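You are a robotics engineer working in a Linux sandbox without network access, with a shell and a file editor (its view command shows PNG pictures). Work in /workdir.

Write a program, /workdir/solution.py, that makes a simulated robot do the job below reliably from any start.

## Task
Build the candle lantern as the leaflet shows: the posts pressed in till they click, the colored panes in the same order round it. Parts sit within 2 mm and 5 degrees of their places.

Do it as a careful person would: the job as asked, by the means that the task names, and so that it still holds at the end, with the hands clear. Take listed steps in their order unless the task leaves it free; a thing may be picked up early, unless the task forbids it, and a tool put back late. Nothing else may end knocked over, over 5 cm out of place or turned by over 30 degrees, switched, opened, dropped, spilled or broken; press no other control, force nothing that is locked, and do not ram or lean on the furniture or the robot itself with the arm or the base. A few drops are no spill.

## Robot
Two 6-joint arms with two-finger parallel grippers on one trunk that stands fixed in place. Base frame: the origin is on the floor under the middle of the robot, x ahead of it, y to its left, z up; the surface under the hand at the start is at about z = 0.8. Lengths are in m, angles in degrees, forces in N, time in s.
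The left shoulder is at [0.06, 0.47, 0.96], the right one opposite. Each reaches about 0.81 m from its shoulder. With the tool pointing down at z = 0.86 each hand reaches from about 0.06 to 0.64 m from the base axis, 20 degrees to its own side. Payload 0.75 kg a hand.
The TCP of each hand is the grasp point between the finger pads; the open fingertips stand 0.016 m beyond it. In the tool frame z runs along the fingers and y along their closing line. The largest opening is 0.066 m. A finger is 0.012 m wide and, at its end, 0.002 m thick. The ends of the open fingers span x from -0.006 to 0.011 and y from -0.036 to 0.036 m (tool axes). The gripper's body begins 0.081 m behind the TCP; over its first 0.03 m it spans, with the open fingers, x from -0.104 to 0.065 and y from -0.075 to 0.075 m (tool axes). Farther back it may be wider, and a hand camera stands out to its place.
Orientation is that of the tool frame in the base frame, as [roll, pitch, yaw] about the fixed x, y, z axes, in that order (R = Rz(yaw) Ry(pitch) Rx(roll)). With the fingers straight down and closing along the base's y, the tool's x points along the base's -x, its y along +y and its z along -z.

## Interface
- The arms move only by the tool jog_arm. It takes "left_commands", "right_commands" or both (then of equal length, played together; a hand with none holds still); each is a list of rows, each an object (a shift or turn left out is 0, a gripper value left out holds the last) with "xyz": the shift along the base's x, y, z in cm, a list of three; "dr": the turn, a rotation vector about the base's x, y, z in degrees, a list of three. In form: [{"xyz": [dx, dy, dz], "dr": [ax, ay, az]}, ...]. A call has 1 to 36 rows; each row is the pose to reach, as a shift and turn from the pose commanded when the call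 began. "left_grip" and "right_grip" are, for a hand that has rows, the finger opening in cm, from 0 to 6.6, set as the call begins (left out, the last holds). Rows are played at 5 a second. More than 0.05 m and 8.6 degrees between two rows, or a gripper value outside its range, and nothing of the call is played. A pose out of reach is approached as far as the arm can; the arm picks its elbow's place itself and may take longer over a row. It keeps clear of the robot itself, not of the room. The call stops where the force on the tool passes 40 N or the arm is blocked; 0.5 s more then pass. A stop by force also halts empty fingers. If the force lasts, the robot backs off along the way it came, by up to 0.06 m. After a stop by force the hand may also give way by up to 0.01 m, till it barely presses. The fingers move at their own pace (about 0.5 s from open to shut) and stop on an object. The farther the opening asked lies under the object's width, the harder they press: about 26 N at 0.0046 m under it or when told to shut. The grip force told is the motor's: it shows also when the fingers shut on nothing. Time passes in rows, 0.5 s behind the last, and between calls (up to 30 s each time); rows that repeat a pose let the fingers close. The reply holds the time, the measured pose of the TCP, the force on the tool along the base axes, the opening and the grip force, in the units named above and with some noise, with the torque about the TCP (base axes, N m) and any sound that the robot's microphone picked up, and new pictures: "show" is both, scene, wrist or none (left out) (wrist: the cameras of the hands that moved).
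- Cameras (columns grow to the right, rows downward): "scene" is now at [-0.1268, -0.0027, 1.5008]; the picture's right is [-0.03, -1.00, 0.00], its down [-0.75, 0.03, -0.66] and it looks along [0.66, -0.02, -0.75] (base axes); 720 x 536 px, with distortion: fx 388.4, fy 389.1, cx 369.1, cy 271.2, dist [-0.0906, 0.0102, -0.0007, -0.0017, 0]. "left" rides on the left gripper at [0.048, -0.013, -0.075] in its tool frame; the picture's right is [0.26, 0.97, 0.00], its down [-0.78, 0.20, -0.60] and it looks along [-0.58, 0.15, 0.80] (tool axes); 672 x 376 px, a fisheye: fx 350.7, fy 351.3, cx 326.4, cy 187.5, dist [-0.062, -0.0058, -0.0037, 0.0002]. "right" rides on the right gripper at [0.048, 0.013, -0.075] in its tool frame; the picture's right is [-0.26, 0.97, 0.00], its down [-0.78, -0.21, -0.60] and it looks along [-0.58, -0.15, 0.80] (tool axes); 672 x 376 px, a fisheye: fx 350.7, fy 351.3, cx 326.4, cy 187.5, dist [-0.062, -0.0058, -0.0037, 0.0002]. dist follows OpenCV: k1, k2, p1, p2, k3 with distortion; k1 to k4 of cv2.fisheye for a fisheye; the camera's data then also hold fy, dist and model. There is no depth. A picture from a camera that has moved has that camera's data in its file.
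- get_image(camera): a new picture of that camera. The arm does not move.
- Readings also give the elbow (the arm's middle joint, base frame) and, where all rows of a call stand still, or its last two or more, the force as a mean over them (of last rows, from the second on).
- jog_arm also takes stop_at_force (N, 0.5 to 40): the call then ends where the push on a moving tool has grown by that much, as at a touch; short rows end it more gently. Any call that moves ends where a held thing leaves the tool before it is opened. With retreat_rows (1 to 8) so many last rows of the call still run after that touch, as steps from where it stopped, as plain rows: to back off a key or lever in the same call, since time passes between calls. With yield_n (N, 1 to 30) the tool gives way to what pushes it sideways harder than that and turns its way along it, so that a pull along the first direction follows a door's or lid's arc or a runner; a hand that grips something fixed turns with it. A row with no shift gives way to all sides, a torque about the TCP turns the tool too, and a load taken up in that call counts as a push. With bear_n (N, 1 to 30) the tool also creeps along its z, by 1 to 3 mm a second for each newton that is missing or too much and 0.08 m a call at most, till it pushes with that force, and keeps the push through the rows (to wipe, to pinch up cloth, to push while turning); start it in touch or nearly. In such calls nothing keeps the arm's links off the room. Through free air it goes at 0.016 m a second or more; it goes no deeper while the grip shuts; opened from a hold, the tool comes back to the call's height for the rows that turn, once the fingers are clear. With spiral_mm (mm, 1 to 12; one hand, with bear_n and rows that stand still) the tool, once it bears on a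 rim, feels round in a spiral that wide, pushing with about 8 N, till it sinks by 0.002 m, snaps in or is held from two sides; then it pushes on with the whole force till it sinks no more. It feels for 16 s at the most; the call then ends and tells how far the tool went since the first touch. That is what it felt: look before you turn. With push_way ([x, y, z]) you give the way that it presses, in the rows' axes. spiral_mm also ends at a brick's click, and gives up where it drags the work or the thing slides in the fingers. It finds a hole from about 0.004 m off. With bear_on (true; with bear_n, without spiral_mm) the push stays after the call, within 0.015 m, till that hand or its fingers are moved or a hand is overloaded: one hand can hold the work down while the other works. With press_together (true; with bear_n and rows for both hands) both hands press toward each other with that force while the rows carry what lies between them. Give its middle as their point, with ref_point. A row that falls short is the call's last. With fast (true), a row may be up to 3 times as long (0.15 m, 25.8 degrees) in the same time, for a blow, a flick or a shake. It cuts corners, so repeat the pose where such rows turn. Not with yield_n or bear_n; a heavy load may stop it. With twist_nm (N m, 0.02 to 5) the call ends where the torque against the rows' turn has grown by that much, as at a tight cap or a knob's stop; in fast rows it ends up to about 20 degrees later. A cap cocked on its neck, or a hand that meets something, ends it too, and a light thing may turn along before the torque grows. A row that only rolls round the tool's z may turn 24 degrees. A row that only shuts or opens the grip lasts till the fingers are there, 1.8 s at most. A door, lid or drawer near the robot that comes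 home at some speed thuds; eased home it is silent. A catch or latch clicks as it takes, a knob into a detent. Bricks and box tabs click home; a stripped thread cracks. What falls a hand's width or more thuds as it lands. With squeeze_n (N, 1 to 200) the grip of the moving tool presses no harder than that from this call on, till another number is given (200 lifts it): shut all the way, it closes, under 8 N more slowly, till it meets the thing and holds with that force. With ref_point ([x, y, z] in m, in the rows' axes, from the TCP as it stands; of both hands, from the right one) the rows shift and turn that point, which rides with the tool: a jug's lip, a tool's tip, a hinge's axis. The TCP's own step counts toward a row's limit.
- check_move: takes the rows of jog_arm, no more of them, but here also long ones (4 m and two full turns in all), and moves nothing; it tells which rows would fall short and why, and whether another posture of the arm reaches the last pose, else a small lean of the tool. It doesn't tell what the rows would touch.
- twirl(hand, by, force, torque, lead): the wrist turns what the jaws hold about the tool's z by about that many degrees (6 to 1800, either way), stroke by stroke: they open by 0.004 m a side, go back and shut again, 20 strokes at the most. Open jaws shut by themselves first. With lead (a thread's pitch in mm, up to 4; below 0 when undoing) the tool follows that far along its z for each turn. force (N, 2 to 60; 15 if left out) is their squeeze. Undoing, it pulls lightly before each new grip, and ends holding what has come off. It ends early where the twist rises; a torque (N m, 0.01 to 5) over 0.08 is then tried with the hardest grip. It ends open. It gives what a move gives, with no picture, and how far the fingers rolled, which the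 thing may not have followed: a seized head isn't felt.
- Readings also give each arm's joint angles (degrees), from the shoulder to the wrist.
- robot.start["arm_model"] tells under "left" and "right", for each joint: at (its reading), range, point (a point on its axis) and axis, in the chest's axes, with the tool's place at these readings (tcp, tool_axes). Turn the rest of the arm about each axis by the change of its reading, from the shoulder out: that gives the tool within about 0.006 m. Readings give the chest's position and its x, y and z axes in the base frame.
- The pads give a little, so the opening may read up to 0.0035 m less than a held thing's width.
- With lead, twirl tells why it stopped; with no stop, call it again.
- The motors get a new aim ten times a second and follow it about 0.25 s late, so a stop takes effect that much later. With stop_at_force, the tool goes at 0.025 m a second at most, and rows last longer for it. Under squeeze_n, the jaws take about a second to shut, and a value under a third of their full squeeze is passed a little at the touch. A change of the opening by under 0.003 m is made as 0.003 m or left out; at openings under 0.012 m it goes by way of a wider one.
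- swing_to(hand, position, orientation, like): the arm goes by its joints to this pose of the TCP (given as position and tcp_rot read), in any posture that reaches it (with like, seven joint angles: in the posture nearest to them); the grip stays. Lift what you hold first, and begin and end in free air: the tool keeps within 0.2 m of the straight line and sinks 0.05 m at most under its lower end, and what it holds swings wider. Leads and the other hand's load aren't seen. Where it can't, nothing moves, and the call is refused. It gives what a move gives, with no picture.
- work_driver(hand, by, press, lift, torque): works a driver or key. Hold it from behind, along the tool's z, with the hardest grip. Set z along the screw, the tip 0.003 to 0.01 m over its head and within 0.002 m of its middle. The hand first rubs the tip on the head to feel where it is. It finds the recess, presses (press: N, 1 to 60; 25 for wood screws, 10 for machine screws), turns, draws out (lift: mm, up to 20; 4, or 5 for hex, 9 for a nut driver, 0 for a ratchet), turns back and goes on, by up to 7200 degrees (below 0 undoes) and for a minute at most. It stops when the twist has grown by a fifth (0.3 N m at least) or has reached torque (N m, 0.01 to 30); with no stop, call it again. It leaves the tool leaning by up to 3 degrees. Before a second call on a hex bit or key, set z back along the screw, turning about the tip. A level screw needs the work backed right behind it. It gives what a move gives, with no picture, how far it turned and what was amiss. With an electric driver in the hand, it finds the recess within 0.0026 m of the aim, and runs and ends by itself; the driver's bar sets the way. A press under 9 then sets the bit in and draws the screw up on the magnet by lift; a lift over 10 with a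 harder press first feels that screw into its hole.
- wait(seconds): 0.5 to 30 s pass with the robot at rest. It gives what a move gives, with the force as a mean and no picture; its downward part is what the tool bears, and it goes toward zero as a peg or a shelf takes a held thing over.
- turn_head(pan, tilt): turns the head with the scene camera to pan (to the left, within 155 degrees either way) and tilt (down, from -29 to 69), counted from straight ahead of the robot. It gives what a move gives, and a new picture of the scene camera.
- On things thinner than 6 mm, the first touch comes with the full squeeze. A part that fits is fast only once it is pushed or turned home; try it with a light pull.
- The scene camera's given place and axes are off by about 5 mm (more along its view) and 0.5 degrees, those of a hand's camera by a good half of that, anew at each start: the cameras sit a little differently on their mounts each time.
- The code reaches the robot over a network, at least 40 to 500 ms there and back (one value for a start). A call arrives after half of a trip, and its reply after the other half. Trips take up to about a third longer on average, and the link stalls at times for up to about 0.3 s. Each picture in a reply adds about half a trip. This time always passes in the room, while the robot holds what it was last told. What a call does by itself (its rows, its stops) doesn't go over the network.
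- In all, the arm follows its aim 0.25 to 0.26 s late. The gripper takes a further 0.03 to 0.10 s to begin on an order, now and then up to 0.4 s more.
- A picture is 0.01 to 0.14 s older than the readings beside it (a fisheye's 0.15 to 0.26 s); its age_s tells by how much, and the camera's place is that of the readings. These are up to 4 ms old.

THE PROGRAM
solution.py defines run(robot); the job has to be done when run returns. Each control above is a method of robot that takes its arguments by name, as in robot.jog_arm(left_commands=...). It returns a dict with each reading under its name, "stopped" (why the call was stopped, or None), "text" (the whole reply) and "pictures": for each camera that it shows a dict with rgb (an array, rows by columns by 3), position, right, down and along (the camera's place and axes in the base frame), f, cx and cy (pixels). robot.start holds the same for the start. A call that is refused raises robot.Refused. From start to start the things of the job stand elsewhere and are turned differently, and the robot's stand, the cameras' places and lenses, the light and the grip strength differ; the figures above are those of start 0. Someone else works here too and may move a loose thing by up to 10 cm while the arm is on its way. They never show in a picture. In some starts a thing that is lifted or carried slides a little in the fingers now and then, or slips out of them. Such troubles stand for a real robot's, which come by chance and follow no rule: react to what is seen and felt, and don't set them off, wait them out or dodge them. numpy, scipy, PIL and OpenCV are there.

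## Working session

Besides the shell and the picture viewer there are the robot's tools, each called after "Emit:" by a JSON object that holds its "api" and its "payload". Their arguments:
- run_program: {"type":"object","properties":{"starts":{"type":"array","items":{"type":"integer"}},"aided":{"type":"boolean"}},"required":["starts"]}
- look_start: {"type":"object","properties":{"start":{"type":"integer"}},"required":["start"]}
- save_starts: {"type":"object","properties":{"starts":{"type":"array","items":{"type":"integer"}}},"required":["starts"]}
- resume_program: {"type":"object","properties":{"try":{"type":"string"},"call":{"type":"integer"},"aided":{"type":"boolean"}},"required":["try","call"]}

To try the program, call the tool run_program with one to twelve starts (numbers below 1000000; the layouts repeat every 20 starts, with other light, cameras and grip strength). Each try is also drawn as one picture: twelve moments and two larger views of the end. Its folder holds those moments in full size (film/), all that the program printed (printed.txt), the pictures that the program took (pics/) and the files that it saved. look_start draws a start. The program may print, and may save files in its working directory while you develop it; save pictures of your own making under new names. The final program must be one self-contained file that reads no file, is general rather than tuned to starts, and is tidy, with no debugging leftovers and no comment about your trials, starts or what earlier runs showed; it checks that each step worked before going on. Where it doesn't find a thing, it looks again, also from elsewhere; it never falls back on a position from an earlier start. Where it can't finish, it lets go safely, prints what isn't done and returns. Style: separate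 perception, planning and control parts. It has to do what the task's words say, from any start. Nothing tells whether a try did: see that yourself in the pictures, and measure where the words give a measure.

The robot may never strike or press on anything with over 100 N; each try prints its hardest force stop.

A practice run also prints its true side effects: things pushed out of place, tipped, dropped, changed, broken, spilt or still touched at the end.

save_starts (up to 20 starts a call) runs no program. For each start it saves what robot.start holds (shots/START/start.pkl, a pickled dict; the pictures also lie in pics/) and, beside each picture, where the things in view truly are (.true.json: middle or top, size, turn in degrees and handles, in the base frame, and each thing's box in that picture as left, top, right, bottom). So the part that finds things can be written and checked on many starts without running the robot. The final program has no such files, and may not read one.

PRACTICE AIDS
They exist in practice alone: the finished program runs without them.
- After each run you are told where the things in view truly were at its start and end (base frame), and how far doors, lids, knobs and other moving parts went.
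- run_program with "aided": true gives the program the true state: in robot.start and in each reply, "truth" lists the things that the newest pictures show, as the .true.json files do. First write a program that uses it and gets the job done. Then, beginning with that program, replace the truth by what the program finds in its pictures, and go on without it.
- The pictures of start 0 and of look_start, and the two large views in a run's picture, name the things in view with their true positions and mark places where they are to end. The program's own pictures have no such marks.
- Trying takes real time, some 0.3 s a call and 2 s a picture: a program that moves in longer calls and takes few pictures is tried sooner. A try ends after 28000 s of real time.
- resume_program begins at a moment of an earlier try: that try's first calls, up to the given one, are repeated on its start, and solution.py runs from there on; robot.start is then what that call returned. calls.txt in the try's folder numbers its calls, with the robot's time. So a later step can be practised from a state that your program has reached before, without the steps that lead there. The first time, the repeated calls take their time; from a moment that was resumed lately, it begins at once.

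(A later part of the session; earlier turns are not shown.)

```bash
cd /workdir && cat src/g_plan.py
```

```text
# ======================================================================================
# Planning: the leaflet's steps, grips, routes, and where the lantern has to stand for them
# ======================================================================================

DOWN = turn(Y * np.pi)


def grip(along, height, tilt, roll=0):
    """The tool in a part's frame, from millimetres and degrees; it leans toward its camera, that is toward -x."""
    return shift(along * MM, 0, height * MM) @ turn(X * roll * DEG) @ turn(-Y * tilt * DEG) @ DOWN @ shift(x=-3 * MM)


@dataclass
class Kind:
    """How a kind of part is handled."""
    shape: Shape
    grips: list                # tool poses in the part's frame, the best first
    symmetry: int              # turns about its z axis that leave it alike
    width: float               # between the pads
    opening: float             # of the fingers on their way to it
    easy_tilt: float           # of the tool, up to which the part and its place stay well in view
    lift: float = 0.0          # that frees it from its rack
    depth: float = 0.0         # from the rim of its place down to its seat
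    foot: float = 0.0          # height of the face that goes in first
    half: float = 0.0          # half the length of that face
    play: float = 0.0          # to each side, in its place
    glide: float = 0.0         # how far it may slide down by itself where the fingers cannot follow
    slide: float = 0.0         # how far it may slide down between the pads and still be held
    covers: bool = False       # it hides the lantern from the camera of the hand that holds it
    clicks: bool = False       # it has to be pressed home
    handle_cost: float = 0.0   # of using it as a handle to slide the lantern
    rescues: tuple = ()        # grips that serve only to pick it up when it has fallen over
    postures: tuple = ()       # in which it can rest on a level surface
    graze: float = 0.0         # how deep the margin round the gripper may reach into that surface
    least_gap: float = 1 * MM  # between the gripper and other things

    @property
    def loose(self):
        """The opening that lets it go."""
        return self.width + 12 * MM

    def fallen(self):
        """The kind as it is handled to set it right."""
        return replace(self, grips=self.grips + list(self.rescues), opening=self.loose + 4 * MM, graze=3 * MM)

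    def fingers(self):
        """Points on the gripper as it holds the part and as it lets go."""
        return np.vstack([gripper_cloud(self.width), gripper_cloud(self.loose)])

    def turns(self):
        return np.array([turn(Z * 2 * np.pi * k / self.symmetry) for k in range(self.symmetry)])

    def holds(self):
        """Tool poses in the part's frame, by turn and grip."""
        return self.turns()[:, None] @ np.array(self.grips)

    def awkwardness(self):
        """By grip: a cost for leaning, and for holding higher up than the first grip does."""
        return np.array([(lean_of(pose @ DOWN) / self.easy_tilt) ** 2 + max(0, (pose - self.grips[0])[2, 3]) / (5 * MM)
                         for pose in self.grips])


KINDS = {
    "plinth": Kind(
        PLINTH, [shift(y=side * 41 * MM) @ grip(-tilt / 5, 8 - tilt / 30, tilt)
                 for side in (-1, 1) for tilt in (0, 15, 30)],
        symmetry=4, width=42 * MM, opening=58 * MM, easy_tilt=30 * DEG),
    "candle": Kind(
        CANDLE, [grip(0, 42, 0), grip(0, 42, 7), grip(0, 50, 0), grip(0, 50, 7), grip(0, 40, 15), grip(0, 40, 30),
                 grip(0, 38, 45), grip(-5, 32, 60), grip(-6, 35, 68)],
        symmetry=12, width=37.5 * MM, opening=62 * MM, easy_tilt=30 * DEG,
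        lift=15 * MM, depth=11 * MM, play=0.85 * MM, slide=12 * MM, handle_cost=8,
        rescues=(grip(-4, 26, 90), grip(-4, 26, 110), grip(0, 10, 135), grip(0, 10, -135)),
        postures=(shift(), *turned(CANDLE_LYING, 360, 30))),
    "post": Kind(
        POST, [grip(0, 62, 0), grip(0, 45, 12), grip(0, 38, 24)],
        symmetry=4, width=16 * MM, opening=42 * MM, easy_tilt=9 * DEG,
        lift=25 * MM, depth=10 * MM, foot=-10 * MM, half=4.5 * MM, play=0.35 * MM, slide=22 * MM, clicks=True,
        rescues=(grip(10, 70, -60), grip(10, 85, -75), grip(-10, 40, 90), grip(-10, 40, 110)),
        postures=(*turned(POST_STANDING, 90, 30), *turned(POST_LYING, 360, 30))),
    "pin": Kind(
        POST, [grip(0, 118, 0), grip(0, 118, 12), grip(0, 117, 24)],
        symmetry=4, width=6 * MM, opening=26 * MM, easy_tilt=9 * DEG),
    "pane": Kind(
        PANE, [grip(-15, 74, 0), grip(-12, 75, 15), grip(-12, 77, 25), grip(-16, 80, 35), grip(-28, 86, 43)],
        symmetry=2, width=3 * MM, opening=24 * MM, easy_tilt=28 * DEG,
        lift=25 * MM, depth=100 * MM, half=43 * MM, play=0.7 * MM, glide=20 * MM, slide=28 * MM, handle_cost=4),
    "top": Kind(
        TOP, [grip(-10 if tilt == 0 else 0, 54 if roll == 0 else 52, tilt, roll)
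              for tilt in (0, 15, 30, 45) for roll in (0, -20, 20, -35, 35)],
        symmetry=2, width=14 * MM, opening=44 * MM, easy_tilt=30 * DEG,
        lift=15 * MM, depth=11 * MM, half=30 * MM, play=1.5 * MM, covers=True),
}


def kind_of(name):
    return KINDS[name.split()[-1]]


@dataclass(eq=False)
class Step:
    """A part, the hand that fits it and its seat in the lantern's frame."""
    name: str
    hand: str
    seat: np.ndarray
    any_side: bool = False  # the lantern still looks alike from all four sides

    @property
    def kind(self):
        return kind_of(self.name)


STEPS = [
    Step("candle", "left", shift(z=-11 * MM), any_side=True),
    Step("first post", "left", shift(48 * MM, 48 * MM), any_side=True),
    Step("second post", "left", shift(48 * MM, -48 * MM)),
    Step("third post", "left", shift(-48 * MM, 48 * MM)),
    Step("fourth post", "left", shift(-48 * MM, -48 * MM)),
    Step("pink pane", "right", level(-48 * MM, 0, 0, 90 * DEG), any_side=True),
    Step("blue pane", "right", level(0, 48 * MM, 0, 0)),
    Step("green pane", "right", level(0, -48 * MM, 0, 0)),
    Step("yellow pane", "right", level(48 * MM, 0, 0, 90 * DEG)),
    Step("top", "right", shift(z=100 * MM)),
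]


def gripper_cloud(opening):
    """Points on the fingers and, with a margin, on the gripper's body, in the tool's frame."""
    blade = FINGER_HULLS[0]
    ends = blade.points[np.unique(np.sort(blade.simplices[:, [[0, 1], [1, 2], [2, 0]]].reshape(-1, 2)), axis=0)]
    finger = np.vstack([*np.linspace(ends[:, 0], ends[:, 1], 7), FINGER_HULLS[1].points[::2]]) + Y * opening / 2
    body = np.mgrid[-108:70:16, -79:80:15.8, -109:-76:16].reshape(3, -1).T
    body = body[(body[:, 2] == -77) | (np.abs(body[:, 0] + 20) == 88) | (np.abs(body[:, 1]) > 78)]
    wrist = np.mgrid[-60:61:30, -60:61:30, -220:-120:30].reshape(3, -1).T
    return np.vstack([finger, finger * (1, -1, 1), body * MM, wrist * MM])


def swept(cloud):
    """Points on the gripper, together with those on its way in or out along the fingers."""
    return np.vstack([cloud - Z * back for back in (0, 35 * MM, 70 * MM)])


class Obstacles:
    """Shapes at their poses, the table and, if the bench's frame is given, the clutter on it."""

    def __init__(self, items, bench=None):
        self.items = [(shape, inverse(pose)) for shape, pose in items]
        self.bench = bench

    def add(self, shape, pose):
        self.items.append((shape, inverse(pose)))

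    def solid_gap(self, points):
        return min([points[:, 2].min() - TABLE] + [shape.distance(apply(view, points)) for shape, view in self.items])

    def clutter_gap(self, points):
        return np.inf if self.bench is None else CLUTTER.distance(apply(inverse(self.bench), points))

    def clearance(self, points):
        return min(self.solid_gap(points), self.clutter_gap(points))

    def crowding(self, tool, cloud, least_gap=1 * MM):
        """A cost that grows as the gripper comes near something; infinite where it leaves less than the least gap."""
        points = apply(tool, cloud)
        gap = self.solid_gap(points)
        if gap < least_gap:
            return np.inf
        return max(0.0, 1 - gap / (10 * MM)) ** 2 + max(0.0, 1 - self.clutter_gap(points) / (10 * MM))


def squares_gap(stands, pose, half):
    """The gap between the plinth, at each of the stands, and a rectangle on the table."""
    local = inverse(level(*pose[:3, 3], yaw_of(pose))) @ stands
    centres, axes = local[:, :2, 3], local[:, :2, :2]
    along_rectangle = np.abs(centres) - half - PLINTH_HALF * np.abs(axes).sum(2)
    along_plinth = np.abs(np.einsum("ni,nij->nj", centres, axes)) - PLINTH_HALF - half @ np.abs(axes)
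    return np.maximum(along_rectangle.max(1), along_plinth.max(1))


class Planner:
    """Chooses grips, routes and stands from what is believed. It moves nothing."""

    HEADROOM, ROUTE_GAP, STAND_GAP, SAFE_HEIGHT = 16 * MM, 20 * MM, 8 * MM, 0.945
    SPARE, SLIDE_COST, BEARABLE_COST = 0.45, 2.0, 6.0
    SIGHT, VIEW_DISTANCES = np.array([-0.5, 0, 0.87]), (0.23, 0.27, 0.31, 0.35, 0.4)

    def __init__(self, belief):
        self.belief, self.linkages = belief, belief.linkages
        self.quarter, self.blur = np.eye(4), 0.0

    @property
    def lantern(self):
        return self.belief.pose("plinth") @ self.quarter

    @property
    def bench(self):
        """The frame midway between the mats, if they have been found."""
        return between(*map(self.belief.pose, MATS), 0.5) if MATS[0] in self.belief.bodies else None

    def seated(self):
        return self.belief.children("plinth")

    def lantern_top(self):
        return max(apply(self.belief.pose(name), kind_of(name).shape.cloud())[:, 2].max()
                   for name in ["plinth", *self.seated()])

    def obstacles(self, *without):
        parts = [(body.shape, self.belief.pose(name)) for name, body in self.belief.bodies.items()
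                 if name not in without and body.parent not in HANDS]
        return Obstacles(parts, self.bench)

    def traffic(self, hand):
        """The obstacles to a hand, with the other hand and the room that it needs to set down what it holds."""
        obstacles, other = self.obstacles(), OTHER[hand]
        obstacles.add(GRIPPER_ROOM, self.belief.pose(other))
        for name, drop in itertools.product(self.belief.children(other), (0, 0.06, 0.12)):
            obstacles.add(GRIPPER_ROOM, raised(self.belief.pose(other), -drop))
            obstacles.add(kind_of(name).shape, raised(self.belief.pose(name), -drop))
        return obstacles

    def varied(self, costs):
        """After a failure the costs are blurred, so that the next try goes another way."""
        return costs + self.blur * self.belief.random.random(np.shape(costs))

    # Grips

    def hold_costs(self, hand, kind, pose, heights, obstacles, cloud):
        """By turn and grip: the cost of holding a part from the lower to the upper height over this pose."""
        lower, upper = (raised(pose, height) @ kind.holds() for height in heights)
        costs = np.maximum(self.linkages[hand].strain(lower), self.linkages[hand].strain(upper))
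        for index in zip(*np.nonzero(np.isfinite(costs))):
            costs[index] += obstacles.crowding(lower[index], cloud, kind.least_gap)
        return costs

    def pick_costs(self, step, kind=None, pose=None):
        """By turn and grip: the cost of taking a part, by default where it is believed to be."""
        kind, pose = kind or step.kind, self.belief.pose(step.name) if pose is None else pose
        return kind.awkwardness() + self.hold_costs(step.hand, kind, pose, (kind.graze, kind.lift),
                                                    self.obstacles(step.name), gripper_cloud(kind.opening))

    def as_held(self, step):
        """The part's kind with the one grip that it is held in."""
        return replace(step.kind, grips=[self.belief.relative(step.hand, step.name)], least_gap=-5 * MM)

    def held_badly(self, step):
        """Whether a part sits in the hand at an angle that none of its grips has."""
        held = self.belief.relative(step.hand, step.name)
        return min(gap_between(hold, held)[1] for hold in step.kind.holds().reshape(-1, 4, 4)) > 12 * DEG

    def cheapest(self, kind, costs):
        """The hold with the least cost, or None if none is possible."""
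        best = np.unravel_index(self.varied(costs).argmin(), costs.shape)
        return kind.holds()[best] if np.isfinite(costs[best]) else None

    def choose_hold(self, step):
        """The tool's pose in the part's frame that serves best to take it and to fit it, or None."""
        kind = step.kind
        fits = self.hold_costs(step.hand, kind, self.lantern @ step.seat, (kind.glide, kind.depth + self.HEADROOM),
                               self.obstacles(step.name), kind.fingers())
        return self.cheapest(kind, self.pick_costs(step) + fits.min(0))

    def choose_push(self, step):
        """The tool's pose in a post's frame at which the fingertips stand on it, round its pin."""
        kind = KINDS["pin"]
        costs = kind.awkwardness() + self.hold_costs(step.hand, kind, self.belief.pose(step.name), (0, 0),
                                                     self.obstacles(step.name), kind.fingers())
        return self.cheapest(kind, costs)

    def choose_seat(self, step):
        """Among the turns of the seat that are alike: the best for the part as it is held, or None."""
        kind = self.as_held(step)
        costs = self.hold_costs(step.hand, kind, self.lantern @ step.seat, (kind.glide, kind.depth + self.HEADROOM / 2),
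                                self.obstacles(), kind.fingers())[:, 0]
        return self.quarter @ step.seat @ kind.turns()[costs.argmin()] if np.isfinite(costs.min()) else None

    def rests(self, step):
        """Free poses on the front of the posts' mat for a fallen part, each with the cost of taking it from there."""
        kind, obstacles, rests = step.kind.fallen(), self.obstacles(step.name, *MATS), []
        for y, posture in itertools.product((-0.09, 0, 0.09), kind.postures):
            rest = self.belief.pose(MATS[0]) @ shift(-0.04, y) @ posture
            if obstacles.solid_gap(apply(raised(rest, 20 * MM), kind.shape.cloud())) > 25 * MM:
                rests.append((rest, self.pick_costs(step, kind, rest).min()))
        return rests

    def rest_costs(self, step, kind, rests):
        """By rest, turn and grip: the cost of leaving a part there."""
        obstacles, cloud = self.obstacles(step.name), swept(kind.fingers())
        return np.array([onward + self.hold_costs(step.hand, kind, rest, (kind.graze, kind.lift), obstacles, cloud)
                         for rest, onward in rests]).reshape(len(rests), kind.symmetry, len(kind.grips))

    def choose_rescue(self, step, rests):
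        """The hold by which a fallen part is best taken to one of the rests, or None."""
        kind = step.kind.fallen()
        picks = self.hold_costs(step.hand, kind, self.belief.pose(step.name), (kind.graze, kind.lift),
                                self.obstacles(step.name), swept(gripper_cloud(kind.opening)))
        return self.cheapest(kind, picks + self.rest_costs(step, kind, rests).min((0, 1), initial=np.inf))

    def choose_rest(self, step, rests):
        """The pose in which a fallen part, as it is held, is best set down."""
        kind = replace(step.kind, grips=self.as_held(step).grips, graze=6 * MM)
        costs = self.varied(self.rest_costs(step, kind, rests)[..., 0])
        rest, turning = np.unravel_index(costs.argmin(), costs.shape)
        return rests[rest][0] @ kind.turns()[turning] if np.isfinite(costs.min()) else None

    def release_height(self, kind, tool):
        """How far over this pose the fingers have to stay."""
        obstacles, cloud, highest = self.obstacles(), kind.fingers(), 1.4 * kind.glide
        return next((height for height in np.arange(0, highest, 2 * MM)
                     if obstacles.solid_gap(apply(raised(tool, height), cloud)) > 2 * MM), highest)

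    def dip_offsets(self, step, seat, pattern):
        """A search pattern, given outward from the shoulder and across in units of the play, in the seat's frame."""
        outward = unit(apply(inverse(self.belief.pose("plinth") @ seat), self.linkages[step.hand].shoulder)[:2] * -1)
        offsets = step.kind.play * pattern @ np.array([outward, outward[::-1] * (-1, 1)])
        return offsets[np.linalg.norm(offsets, axis=1) < 2 * MM]

    def as_gripped(self, hand, name, hold):
        """A part's pose in the tool's frame once the pads have squared and centred it."""
        step = step_of(self.belief.relative(name, hand) @ hold)
        return nudge(step * (1, 0, 1, 0, 1, 0)) @ inverse(hold)

    def neighbours(self, name):
        """The loose parts nearest to a part; they help to tell it from its like."""
        place = self.belief.pose(name)[:3, 3]
        gaps = {other: np.linalg.norm(self.belief.pose(other)[:3, 3] - place)
                for other in self.belief.children(None) if other not in (name, *MATS)}
        return [other for other in sorted(gaps, key=gaps.get)[:2] if gaps[other] < 0.12]

    # Routes

    def within_reach(self, hand, tool, pivot):
        """The pose, leaned toward the shoulder about the pivot as far as elbow and wrist require."""
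        axis = unit(np.cross(pivot - self.linkages[hand].shoulder, Z))
        leaned = np.array([shift(*pivot) @ turn(axis * angle) @ shift(*-pivot) @ tool
                           for angle in np.arange(0, 80, 2) * DEG])
        joints = self.linkages[hand].solve(leaned)
        return leaned[np.argmax((joints[:, 2] > Linkage.LOW[2] + 2 * DEG) & (joints[:, 4] < Linkage.HIGH[4] - 2 * DEG))]

    def load(self, hand, opening):
        """Points on the gripper and on what it holds, wherever that may slide to, in the tool's frame."""
        view = inverse(self.belief.pose(hand))
        held = [apply(view @ raised(self.belief.pose(name), -way), kind_of(name).shape.cloud())
                for name in self.belief.children(hand) for way in (0, kind_of(name).slide)]
        return np.vstack([gripper_cloud(opening), *held])

    def route(self, hand, goal, opening):
        """Tool poses that lead up, across and down to the goal, no higher than it takes, and the gap they leave."""
        linkage, cloud, obstacles = self.linkages[hand], self.load(hand, opening), self.traffic(hand)

        def climb(tool, height):
            points = apply(tool, cloud)
            lowest = points[points[:, 2].argmin()]
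            rises = np.linspace(0, max(0, height - lowest[2]), 2 + int(max(0, height - lowest[2]) / (25 * MM)))
            return [self.within_reach(hand, raised(tool, rise), lowest + Z * rise) for rise in rises]

        routes = []
        for height in np.arange(0.8, 1.03, 0.03):
            up, down = climb(self.belief.pose(hand), height), climb(goal, height)
            first, last = linkage.solve(up[-1]), linkage.solve(down[-1])
            count = 2 + int(np.max(np.abs(last - first) / (np.array([3, 3, 5, 6, 6, 6.5]) * DEG)))
            across = [linkage.tool(joints) for joints in np.linspace(first, last, count)]
            gap = min(obstacles.clearance(apply(tool, cloud)) for tool in across)
            routes.append((up[1:] + across + down[::-1], gap))
            if gap > self.ROUTE_GAP:
                break
        return max(routes, key=lambda route: route[1])

    def viewpoints(self, hand, target):
        """Tool poses, the best first, from which the hand's camera sees the target between the open fingers.

        They keep over the tallest part, wherever that may stand. Beside a working hand, those across its view are best.
        """
        linkage, eye, other = self.linkages[hand], self.belief.mounts[hand][:3, 3], OTHER[hand]
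        heading, obstacles = np.arctan2(*(target - linkage.shoulder)[1::-1]), self.traffic(hand)
        cloud, views = gripper_cloud(66 * MM), []
        for yaw, tilt, distance in itertools.product(range(-80, 81, 20), range(0, 51, 10), self.VIEW_DISTANCES):
            rotation = turn(Z * (heading + yaw * DEG)) @ turn(-Y * tilt * DEG) @ DOWN
            tool = posed(rotation, target - apply(rotation, eye * (1, 0, 1) + distance * self.SIGHT))
            cost = linkage.strain(tool) + 10 * distance + (yaw / 60) ** 2
            if self.belief.children(other):
                cost += ((tilt - 25) / 15) ** 2 + 1.5 * (tool[:3, 1] @ self.belief.pose(other)[:3, 1]) ** 2
            else:
                cost += (tilt / 30) ** 2
            points = apply(tool, cloud)
            if (np.isfinite(cost) and points[:, 2].min() > self.SAFE_HEIGHT
                    and obstacles.clearance(points) > self.ROUTE_GAP):
                views.append((self.varied(cost), tool))
        return (tool for _, tool in sorted(views, key=lambda view: view[0]))

    # Stands

    def stand_costs(self, steps, stands, spare):
        """By step and stand of the lantern: the cost of the best way to do the step."""
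        costs = []
        for step in steps:
            kind, linkage = step.kind, self.linkages[step.hand]
            earlier = Obstacles([(PLINTH, self.lantern)] + [(other.kind.shape, self.lantern @ other.seat)
                                                            for other in STEPS[:STEPS.index(step)]])
            if self.belief.children(step.hand) == [step.name]:
                kind, picks = self.as_held(step), 0
            else:
                picks = self.pick_costs(step).min(0) if step.name in self.belief.bodies else kind.awkwardness()
            cloud, holds = kind.fingers(), raised(step.seat, kind.glide) @ kind.holds()
            fixed = picks + np.array([[earlier.crowding(self.lantern @ hold, cloud) for hold in row] for row in holds])
            tools = stands[:, None] @ holds[np.isfinite(fixed)]
            strain = np.maximum(linkage.strain(tools, spare),
                                linkage.strain(raised(tools, kind.depth + self.HEADROOM - kind.glide), spare))
            costs.append(np.min(strain + fixed[np.isfinite(fixed)], axis=1, initial=np.inf))
        return np.array(costs)

    @staticmethod
    def merits(costs):
        """For each stand: the worth of the steps that it serves in a row, less their costs."""
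        served = np.cumprod(np.isfinite(costs), axis=0).astype(bool)
        worth = np.r_[100, np.full(len(costs) - 1, 8)][:, None]
        return np.where(served, np.maximum(worth - costs, 0), 0).sum(0)

    def stand_gaps(self, stands):
        """How far the lantern would be from the loose things and from the ends of the known table."""
        local = inverse(self.bench) @ stands
        depth, extent = local[:, 0, 3], PLINTH_HALF * np.abs(local[:, 0, :2]).sum(1)
        gaps = [depth - extent + 115 * MM, 125 * MM - depth - extent]
        for name in set(self.belief.children(None)) - {"plinth"}:
            pose = self.belief.pose(name)
            flat = level(*pose[:3, 3], yaw_of(pose))
            points = apply(inverse(flat) @ pose, self.belief.bodies[name].shape.cloud())[:, :2]
            gaps.append(squares_gap(stands, flat @ shift(*(points.min(0) + points.max(0)) / 2), np.ptp(points, 0) / 2))
        return np.min(gaps, axis=0)

    def free_stands(self, yaws):
        """Stands between the mats, a centimetre apart."""
        places = apply(self.bench, np.mgrid[-0.06:0.061:0.01, -0.1:0.101:0.01, 0:1].reshape(3, -1).T)
        stands = np.array([level(x, y, PLINTH_TOP, yaw) for yaw in yaws for x, y, _ in places])
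        return stands[self.stand_gaps(stands) > self.STAND_GAP]

    def choose_quarter(self, steps):
        """While the lantern is alike from all sides, names its sides as suits the coming steps best."""
        if steps[0].any_side:
            quarters = KINDS["plinth"].turns()
            costs = self.stand_costs(steps, self.belief.pose("plinth") @ quarters, 0.1)
            self.quarter = quarters[self.merits(costs).argmax()]

    def better_stand(self, steps):
        """Where the lantern should be slid for the coming steps, or None if it may stay."""
        self.choose_quarter(steps)
        now = self.lantern
        costs = self.stand_costs(steps, now[None], 0.1)
        if costs[0, 0] < self.BEARABLE_COST and not steps[0].any_side:
            return None
        stands = self.free_stands(yaw_of(now) + np.arange(0, 360, 7.5) * DEG)
        period = (90 if steps[0].any_side else 360) * DEG
        turns = wrap(np.arctan2(stands[:, 1, 0], stands[:, 0, 0]) - yaw_of(now), period)
        distances = np.linalg.norm(stands[:, :2, 3] - now[:2, 3], axis=1)
        effort = self.SLIDE_COST + np.abs(turns) / (90 * DEG) + distances / 0.1
        for spare in (self.SPARE, self.SPARE / 2):
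            gains = self.merits(self.stand_costs(steps, stands, spare)) - effort - self.merits(costs)
            if gains.max(initial=0) > 0:
                return level(*stands[gains.argmax(), :3, 3], yaw_of(now) + turns[gains.argmax()])
        return None

    def slide_path(self, goal, turning):
        """Stands on the way to the goal; where a turning corner needs room, the way gives it."""
        now = self.lantern
        count = 2 + int(max(abs(turning) / (6 * DEG), np.linalg.norm(goal[:2, 3] - now[:2, 3]) / 0.012))
        steps = np.array([shift(x, y) for x, y in np.mgrid[-0.04:0.041:0.004, -0.06:0.061:0.004].reshape(2, -1).T])
        path = [now]
        for share in np.linspace(0, 1, count)[1:]:
            stands = steps @ level(*(now + share * (goal - now))[:3, 3], yaw_of(now) + share * turning)
            lack = np.maximum(0, self.STAND_GAP - self.stand_gaps(stands))
            path.append(stands[np.argmin(np.linalg.norm(steps[:, :2, 3], axis=1) + 5 * lack)])

    def strokes(self, hand, name, path):
        """Cost, hold, stands and tool poses of each way to slide the lantern by a part along some of a path."""
        kind = kind_of(name)
        holds, awkwardness = kind.holds().reshape(-1, 4, 4), np.tile(kind.awkwardness(), kind.symmetry)
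        tools = (path @ inverse(self.lantern) @ self.belief.pose(name))[:, None] @ holds
        strain = self.linkages[hand].strain(tools, 0.15)
        for index, count in enumerate(np.cumprod(np.isfinite(strain), axis=0).sum(0)):
            if count > 1:
                shortfall = 12 * (1 - count / len(path)) + 4 * (count < len(path))
                cost = strain[:count, index].max() + awkwardness[index] + kind.handle_cost + shortfall
                yield cost, holds[index], path[:count], tools[:count, index]

    def choose_stroke(self, goal, favourite):
        """Hand, handle, hold and stands of the stroke that slides the lantern farthest toward the goal."""
        seated, free = self.seated(), [hand for hand in HANDS if not self.belief.children(hand)]
        turning = wrap(yaw_of(goal) - yaw_of(self.lantern))
        paths = [self.slide_path(goal, turning)]
        if abs(turning) > 150 * DEG:
            paths.append(self.slide_path(goal, turning - np.sign(turning) * 2 * np.pi))
        strokes = [(cost + 2 * (hand != favourite), hand, name, *stroke)
                   for path, hand, name in itertools.product(paths, free, seated or ["plinth"])
                   for cost, *stroke in self.strokes(hand, name, path)]
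        loose = self.obstacles("plinth", *seated)
        for _, hand, name, hold, stands, tools in sorted(strokes, key=lambda stroke: stroke[0]):
            cloud = gripper_cloud(kind_of(name).opening)
            if (np.isfinite(self.obstacles(name).crowding(tools[0], cloud))
                    and all(np.isfinite(loose.crowding(tool, cloud)) for tool in tools)):
                return hand, name, hold, stands
        return None
```

```bash
cd /workdir && cat src/m_arm.py && cat dev/y6.py && cat dev/y2.py
```

```text
# ======================================================================================
# Control: soft, sticky joints are brought to the poses that the belief asks for
# ======================================================================================

def read_pose(reply, hand):
    rotation = Rotation.from_euler("xyz", reply[f"{hand}_tcp_rot"], degrees=True).as_matrix()
    return posed(rotation, reply[f"{hand}_position"])


class Mishap(Exception):
    """Something went wrong that another try may put right."""


class Rig:
    """The link to the robot: every reply updates the readings that the belief builds on."""

    def __init__(self, robot):
        self.robot, self.reply, self.sounds = robot, robot.start, []
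        pictures = {hand: Picture(robot.start["pictures"][hand]) for hand in HANDS}
        self.belief = Belief({hand: inverse(read_pose(robot.start, hand)) @ pictures[hand].pose for hand in HANDS})
        self.take(robot.start)
        for hand in HANDS:
            self.belief.observe(hand, pictures[hand], [])
        self.arms = {hand: Arm(self, hand) for hand in HANDS}

    def take(self, reply):
        if reply.get("heard"):
            self.sounds.append(str(reply["heard"]))
        for hand in HANDS:
            if f"{hand}_position" in reply:
                self.reply, self.belief.newly_read = reply, True
                self.belief.joints[hand] = self.belief.linkages[hand].solve(read_pose(reply, hand))
                self.belief.openings[hand] = reply[f"{hand}_width"]
        return reply

    def call(self, control, **arguments):
        try:
            return self.take(getattr(self.robot, control)(**arguments))
        except self.robot.Refused as refusal:
            raise Mishap(f"the robot refused a call ({refusal})") from None

    def picture(self, camera):
        return Picture(self.call("get_image", camera=camera)["pictures"][camera])

    def head_picture(self, pan, tilt):
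        return Picture(self.call("turn_head", pan=pan, tilt=tilt)["pictures"]["scene"])

    def heard(self, sound):
        return any(sound in text for text in self.sounds)


class Arm:
    """One arm. A joint stops short of its command by its friction band and sags under gravity."""

    BAND = np.array([0.24, 0.70, 0.47, 0.18, 0.15, 0.35]) * DEG
    SAG = np.array([0.11, 0.11, 0.11, 0.9, 0.7, 0.9]) * DEG
    GIVE = np.array([0.22, 0.22, 0.26, 1.2, 1.0, 1.2]) * DEG
    MASSES = ((1.3, 1, (0.03, 0, 0.15)), (1.0, 2, (0, 0, 0.17)), (1.1, 5, (0, 0, 0.09)))
    ROW_SHIFT, ROW_TURN, ROWS, LOADED_PACE = 0.036, 7 * DEG, 36, 0.35

    def __init__(self, rig, hand):
        self.rig, self.hand, self.belief = rig, hand, rig.belief
        self.linkage = rig.belief.linkages[hand]
        self.aim, self.adrift = read_pose(rig.reply, hand), False

    @property
    def joints(self):
        return self.belief.joints[self.hand]

    @property
    def command(self):
        return self.linkage.solve(self.aim)

    @property
    def tool(self):
        return self.belief.pose(self.hand)

    @property
    def opening(self):
        return self.belief.openings[self.hand]

    @property
    def force(self):
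        return np.array(self.rig.reply[f"{self.hand}_contact_force"])

    def joints_for(self, pose):
        """The readings at which the tool is truly at this pose."""
        play = nudge(self.belief.mean[self.belief.blocks[self.hand, "play"]])
        return self.linkage.solve(pose @ inverse(play)) - self.belief.offsets(self.hand)

    def resting(self, joints):
        """The command that holds these joint angles in the middle of the friction bands."""
        frames, torque = self.linkage.frames(joints), np.zeros(6)
        for mass, link, centre in self.MASSES:
            torque[:link + 1] -= 9.8 * mass * self.linkage.jacobian(joints, apply(frames[link], centre))[2, :link + 1]
        return joints - self.SAG * torque

    def play(self, commands, grip=None, may_stop=False, **options):
        """Plays joint commands as rows and keeps track of the commanded pose."""
        poses = []
        for command in commands:
            pose, last = self.linkage.tool(command), poses[-1] if poses else self.aim
            distance, angle = gap_between(last, pose)
            count = int(max(distance / 0.048, angle / (8.3 * DEG))) + 1
            poses += [between(last, pose, (k + 1) / count) for k in range(count)]
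        if grip is not None:
            options[f"{self.hand}_grip"] = float(np.clip(grip * 100, 0, 6.6))
        for first in range(0, len(poses), self.ROWS):
            part = poses[first:first + self.ROWS]
            rows = [{"xyz": (100 * (pose - self.aim)[:3, 3]).tolist(),
                     "dr": (step_of(pose @ inverse(self.aim))[3:] / DEG).tolist()} for pose in part]
            reply = self.rig.call("jog_arm", **{f"{self.hand}_commands": rows}, **options)
            self.aim = part[-1]
            trouble = reply["stopped"] or next((key for key in reply if "out of reach" in key), None)
            if trouble:
                self.aim, self.adrift = read_pose(reply, self.hand), True
                note('STOPPED', reply["text"])
                if may_stop:
                    break
                raise Mishap(f"the {self.hand} arm was stopped: {trouble}")
        return reply

    def follow(self, route, dwell=2, **options):
        """Leads the joints along a route of readings, each command ahead by the friction band."""
        route = np.array([self.joints, *route])
        lead, commands = np.zeros(6), []
        for before, joints in zip(route, route[1:]):
            lead = np.clip(lead + 8 * (joints - before), -self.BAND, self.BAND)
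            commands.append(self.resting(joints) + lead)
        return self.play(commands + commands[-1:] * dwell + [self.resting(route[-1])], **options)

    def move(self, *poses, stride=ROW_SHIFT, **options):
        """Moves the tool along straight lines through the poses, gently if it holds something."""
        stops, route = [self.tool, *poses], []
        pace = self.LOADED_PACE if self.belief.children(self.hand) else 1
        for start, end in zip(stops, poses):
            distance, angle = gap_between(start, end)
            count = int(max(distance / min(stride, pace * self.ROW_SHIFT), angle / (pace * self.ROW_TURN))) + 1
            route += [self.joints_for(between(start, end, (k + 1) / count)) for k in range(count)]
        return self.follow(route, **options)

    def relax(self):
        """Stops pushing, and stays."""
        return self.follow([self.joints], dwell=0)

    def press(self, point, force):
        """Commands a straight downward push at a point on the tool."""
        torque = -force * self.linkage.jacobian(self.joints, point)[2]
        end = self.resting(self.joints) + self.GIVE * torque + self.BAND * np.tanh(torque)
        return self.play([*np.linspace(self.command, end, 5)[1:], end, end], may_stop=True)

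    def grip(self, opening, **options):
        return self.play([self.command] * 4, grip=opening, **options)

    def anchor(self):
        """Makes the arm's command exactly known, which after a stop it is not, by a swing to where it stands."""
        pose = self.linkage.tool(self.resting(self.joints))
        self.rig.call("swing_to", hand=self.hand, position=pose[:3, 3].tolist(),
                      orientation=Rotation.from_matrix(pose[:3, :3]).as_euler("xyz", degrees=True).tolist())
        self.aim, self.adrift = pose, False

    def look(self, *names):
        """Takes a picture with the hand's camera and tells, by name, how well the parts are seen in it."""
        return self.belief.observe(self.hand, self.rig.picture(self.hand), names)


class Descent:
    """Brings a point on the tool down on a spot to within a fraction of a millimetre.

    Shoulder, elbow and wrist pitch always arrive sliding the same way, so their lag repeats and is learnt.
    The other joints stick while those move; they are stepped, or for the pan crept, till they are right.
    """

    LIFTING = np.array([0, 1, 1, 0, 1, 0], bool)
    RUN_UP = np.array([0, 0.6, 1, 0, 1, 0]) * DEG
    LEAST_STEP = {3: 0.7 * DEG, 5: 0.25 * DEG}
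    BREAKAWAY, PAN_LAG, PAN_GAIN = 0.48 * DEG, 0.25 * DEG, 7
    WEIGHTS = np.array([1, 1, 1, 0.05, 0.05, 0.05])

    def __init__(self, arm):
        self.arm, self.trim, self.landings = arm, np.zeros(6), 0
        self.goal = self.way = self.senses = self.height = None

    def rates(self, point, twist, free):
        """Changes of the free joints that best give a shift of the point and a turn."""
        rates = np.zeros(6)
        slopes = self.arm.linkage.jacobian(self.arm.joints, point)[:, free]
        rates[free] = np.linalg.lstsq(slopes * self.WEIGHTS[:, None], twist * self.WEIGHTS, rcond=None)[0]
        return rates

    def aim(self, tool, point):
        """Finds the readings that put the point where this tool pose has it; joints nearly right stay."""
        joints = self.arm.joints
        self.way = self.rates(point, -np.eye(6)[2], self.LIFTING)
        if self.senses is None:
            self.senses = self.LIFTING * np.where(self.way * 10 * MM < -0.15 * DEG, -1, 1)
        miss = self.arm.joints_for(tool) - joints
        twist = self.arm.linkage.jacobian(joints, point) @ miss
        free = np.ones(6, bool)
        for joint, least in self.LEAST_STEP.items():
            free[joint] = abs(miss[joint]) > least
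            miss = self.rates(point, twist, free)
        self.goal = joints + miss

    def stuck_miss(self, point, half):
        """How far the joints that stick keep the point, and the ends of an edge through it, from the goal."""
        twist = self.arm.linkage.jacobian(self.arm.joints, point) @ (~self.LIFTING * (self.goal - self.arm.joints))
        return np.linalg.norm(twist[:2]) + half * abs(twist[5])

    def commands(self, heights, sense=1, run_up=0.0, steady=False):
        """Commands for these heights over the spot, on the way down (sense 1) or up (sense -1)."""
        pan, roll = (self.goal - self.arm.joints)[[0, 5]]
        lead = sense * self.senses * self.arm.BAND
        lead[0] = np.clip((self.PAN_GAIN - 1) * pan, -self.PAN_LAG, self.PAN_LAG)
        lead[5] = np.sign(roll) * max(0, self.BREAKAWAY - abs(roll))
        if steady:
            lead[0] = np.clip(lead[0] + pan, -self.PAN_LAG, self.PAN_LAG) - pan
        extra = self.senses * np.maximum(0, self.RUN_UP - self.senses * self.way * 10 * MM)
        return [self.arm.resting(self.goal - height * self.way - share * extra) + lead + self.trim
                for height, share in zip(heights, np.broadcast_to(run_up, len(heights)))]

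    def hover(self, height):
        """Backs off and comes down to this height over the spot."""
        shares, self.height = np.array([2 / 3, 1 / 3, 0, 0]), height
        up, down = self.commands([height + 10 * MM] * 2, -1, 1.0), self.commands(height + 10 * MM * shares, 1, shares)
        self.arm.play(up + down)

    def learn(self):
        """Takes the lag of the lifting joints from a hover."""
        self.landings += 1
        self.trim += self.LIFTING * (self.goal - self.height * self.way - self.arm.joints) / (self.landings + 0.4)

    def sink(self, distance):
        """Goes on down from the last height."""
        heights = self.height - distance * np.array([0.2, 0.4, 0.6, 0.8, 1, 1])
        self.height = heights[-1]
        self.arm.play(self.commands(heights, steady=True))
SLID = {'candle': (7, 0), 'first post': (8, 0), 'second post': (15, 3), 'third post': (22, 5), 'fourth post': (11, -3),
        'pink pane': (10, 6), 'blue pane': (20, 13), 'green pane': (14, -8), 'yellow pane': (18, 10)}
real_take = Builder.take
def slid_take(self, step, kind, hold):
    if step.name not in SLID: return real_take(self, step, kind, hold)
    d, a = SLID.pop(step.name)
    if step.name.endswith('pane'): d = min(d, 98 - hold[2, 3] / MM)
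    other = shift(z=d * MM) @ hold @ turn(-Y * a * DEG)
    real_take(self, step, kind, other)
    note('PRETEND', step.name, d, a)
    pose = self.arms[step.hand].tool @ inverse(hold) @ other @ self.belief.relative(step.name, step.hand)
    pose = self.arms[step.hand].tool @ inverse(hold)
    self.belief.place(step.name, kind.shape, pose, self.IN_HAND / 2, step.hand)
Builder.take = slid_take
def experiment(robot):
    b = Builder(robot)
    try: b.build()
    except Exception:
        import traceback; print(traceback.format_exc())
    print('END', b.rig.reply['time_s'], 'left', [s.name for s in b.steps])
```

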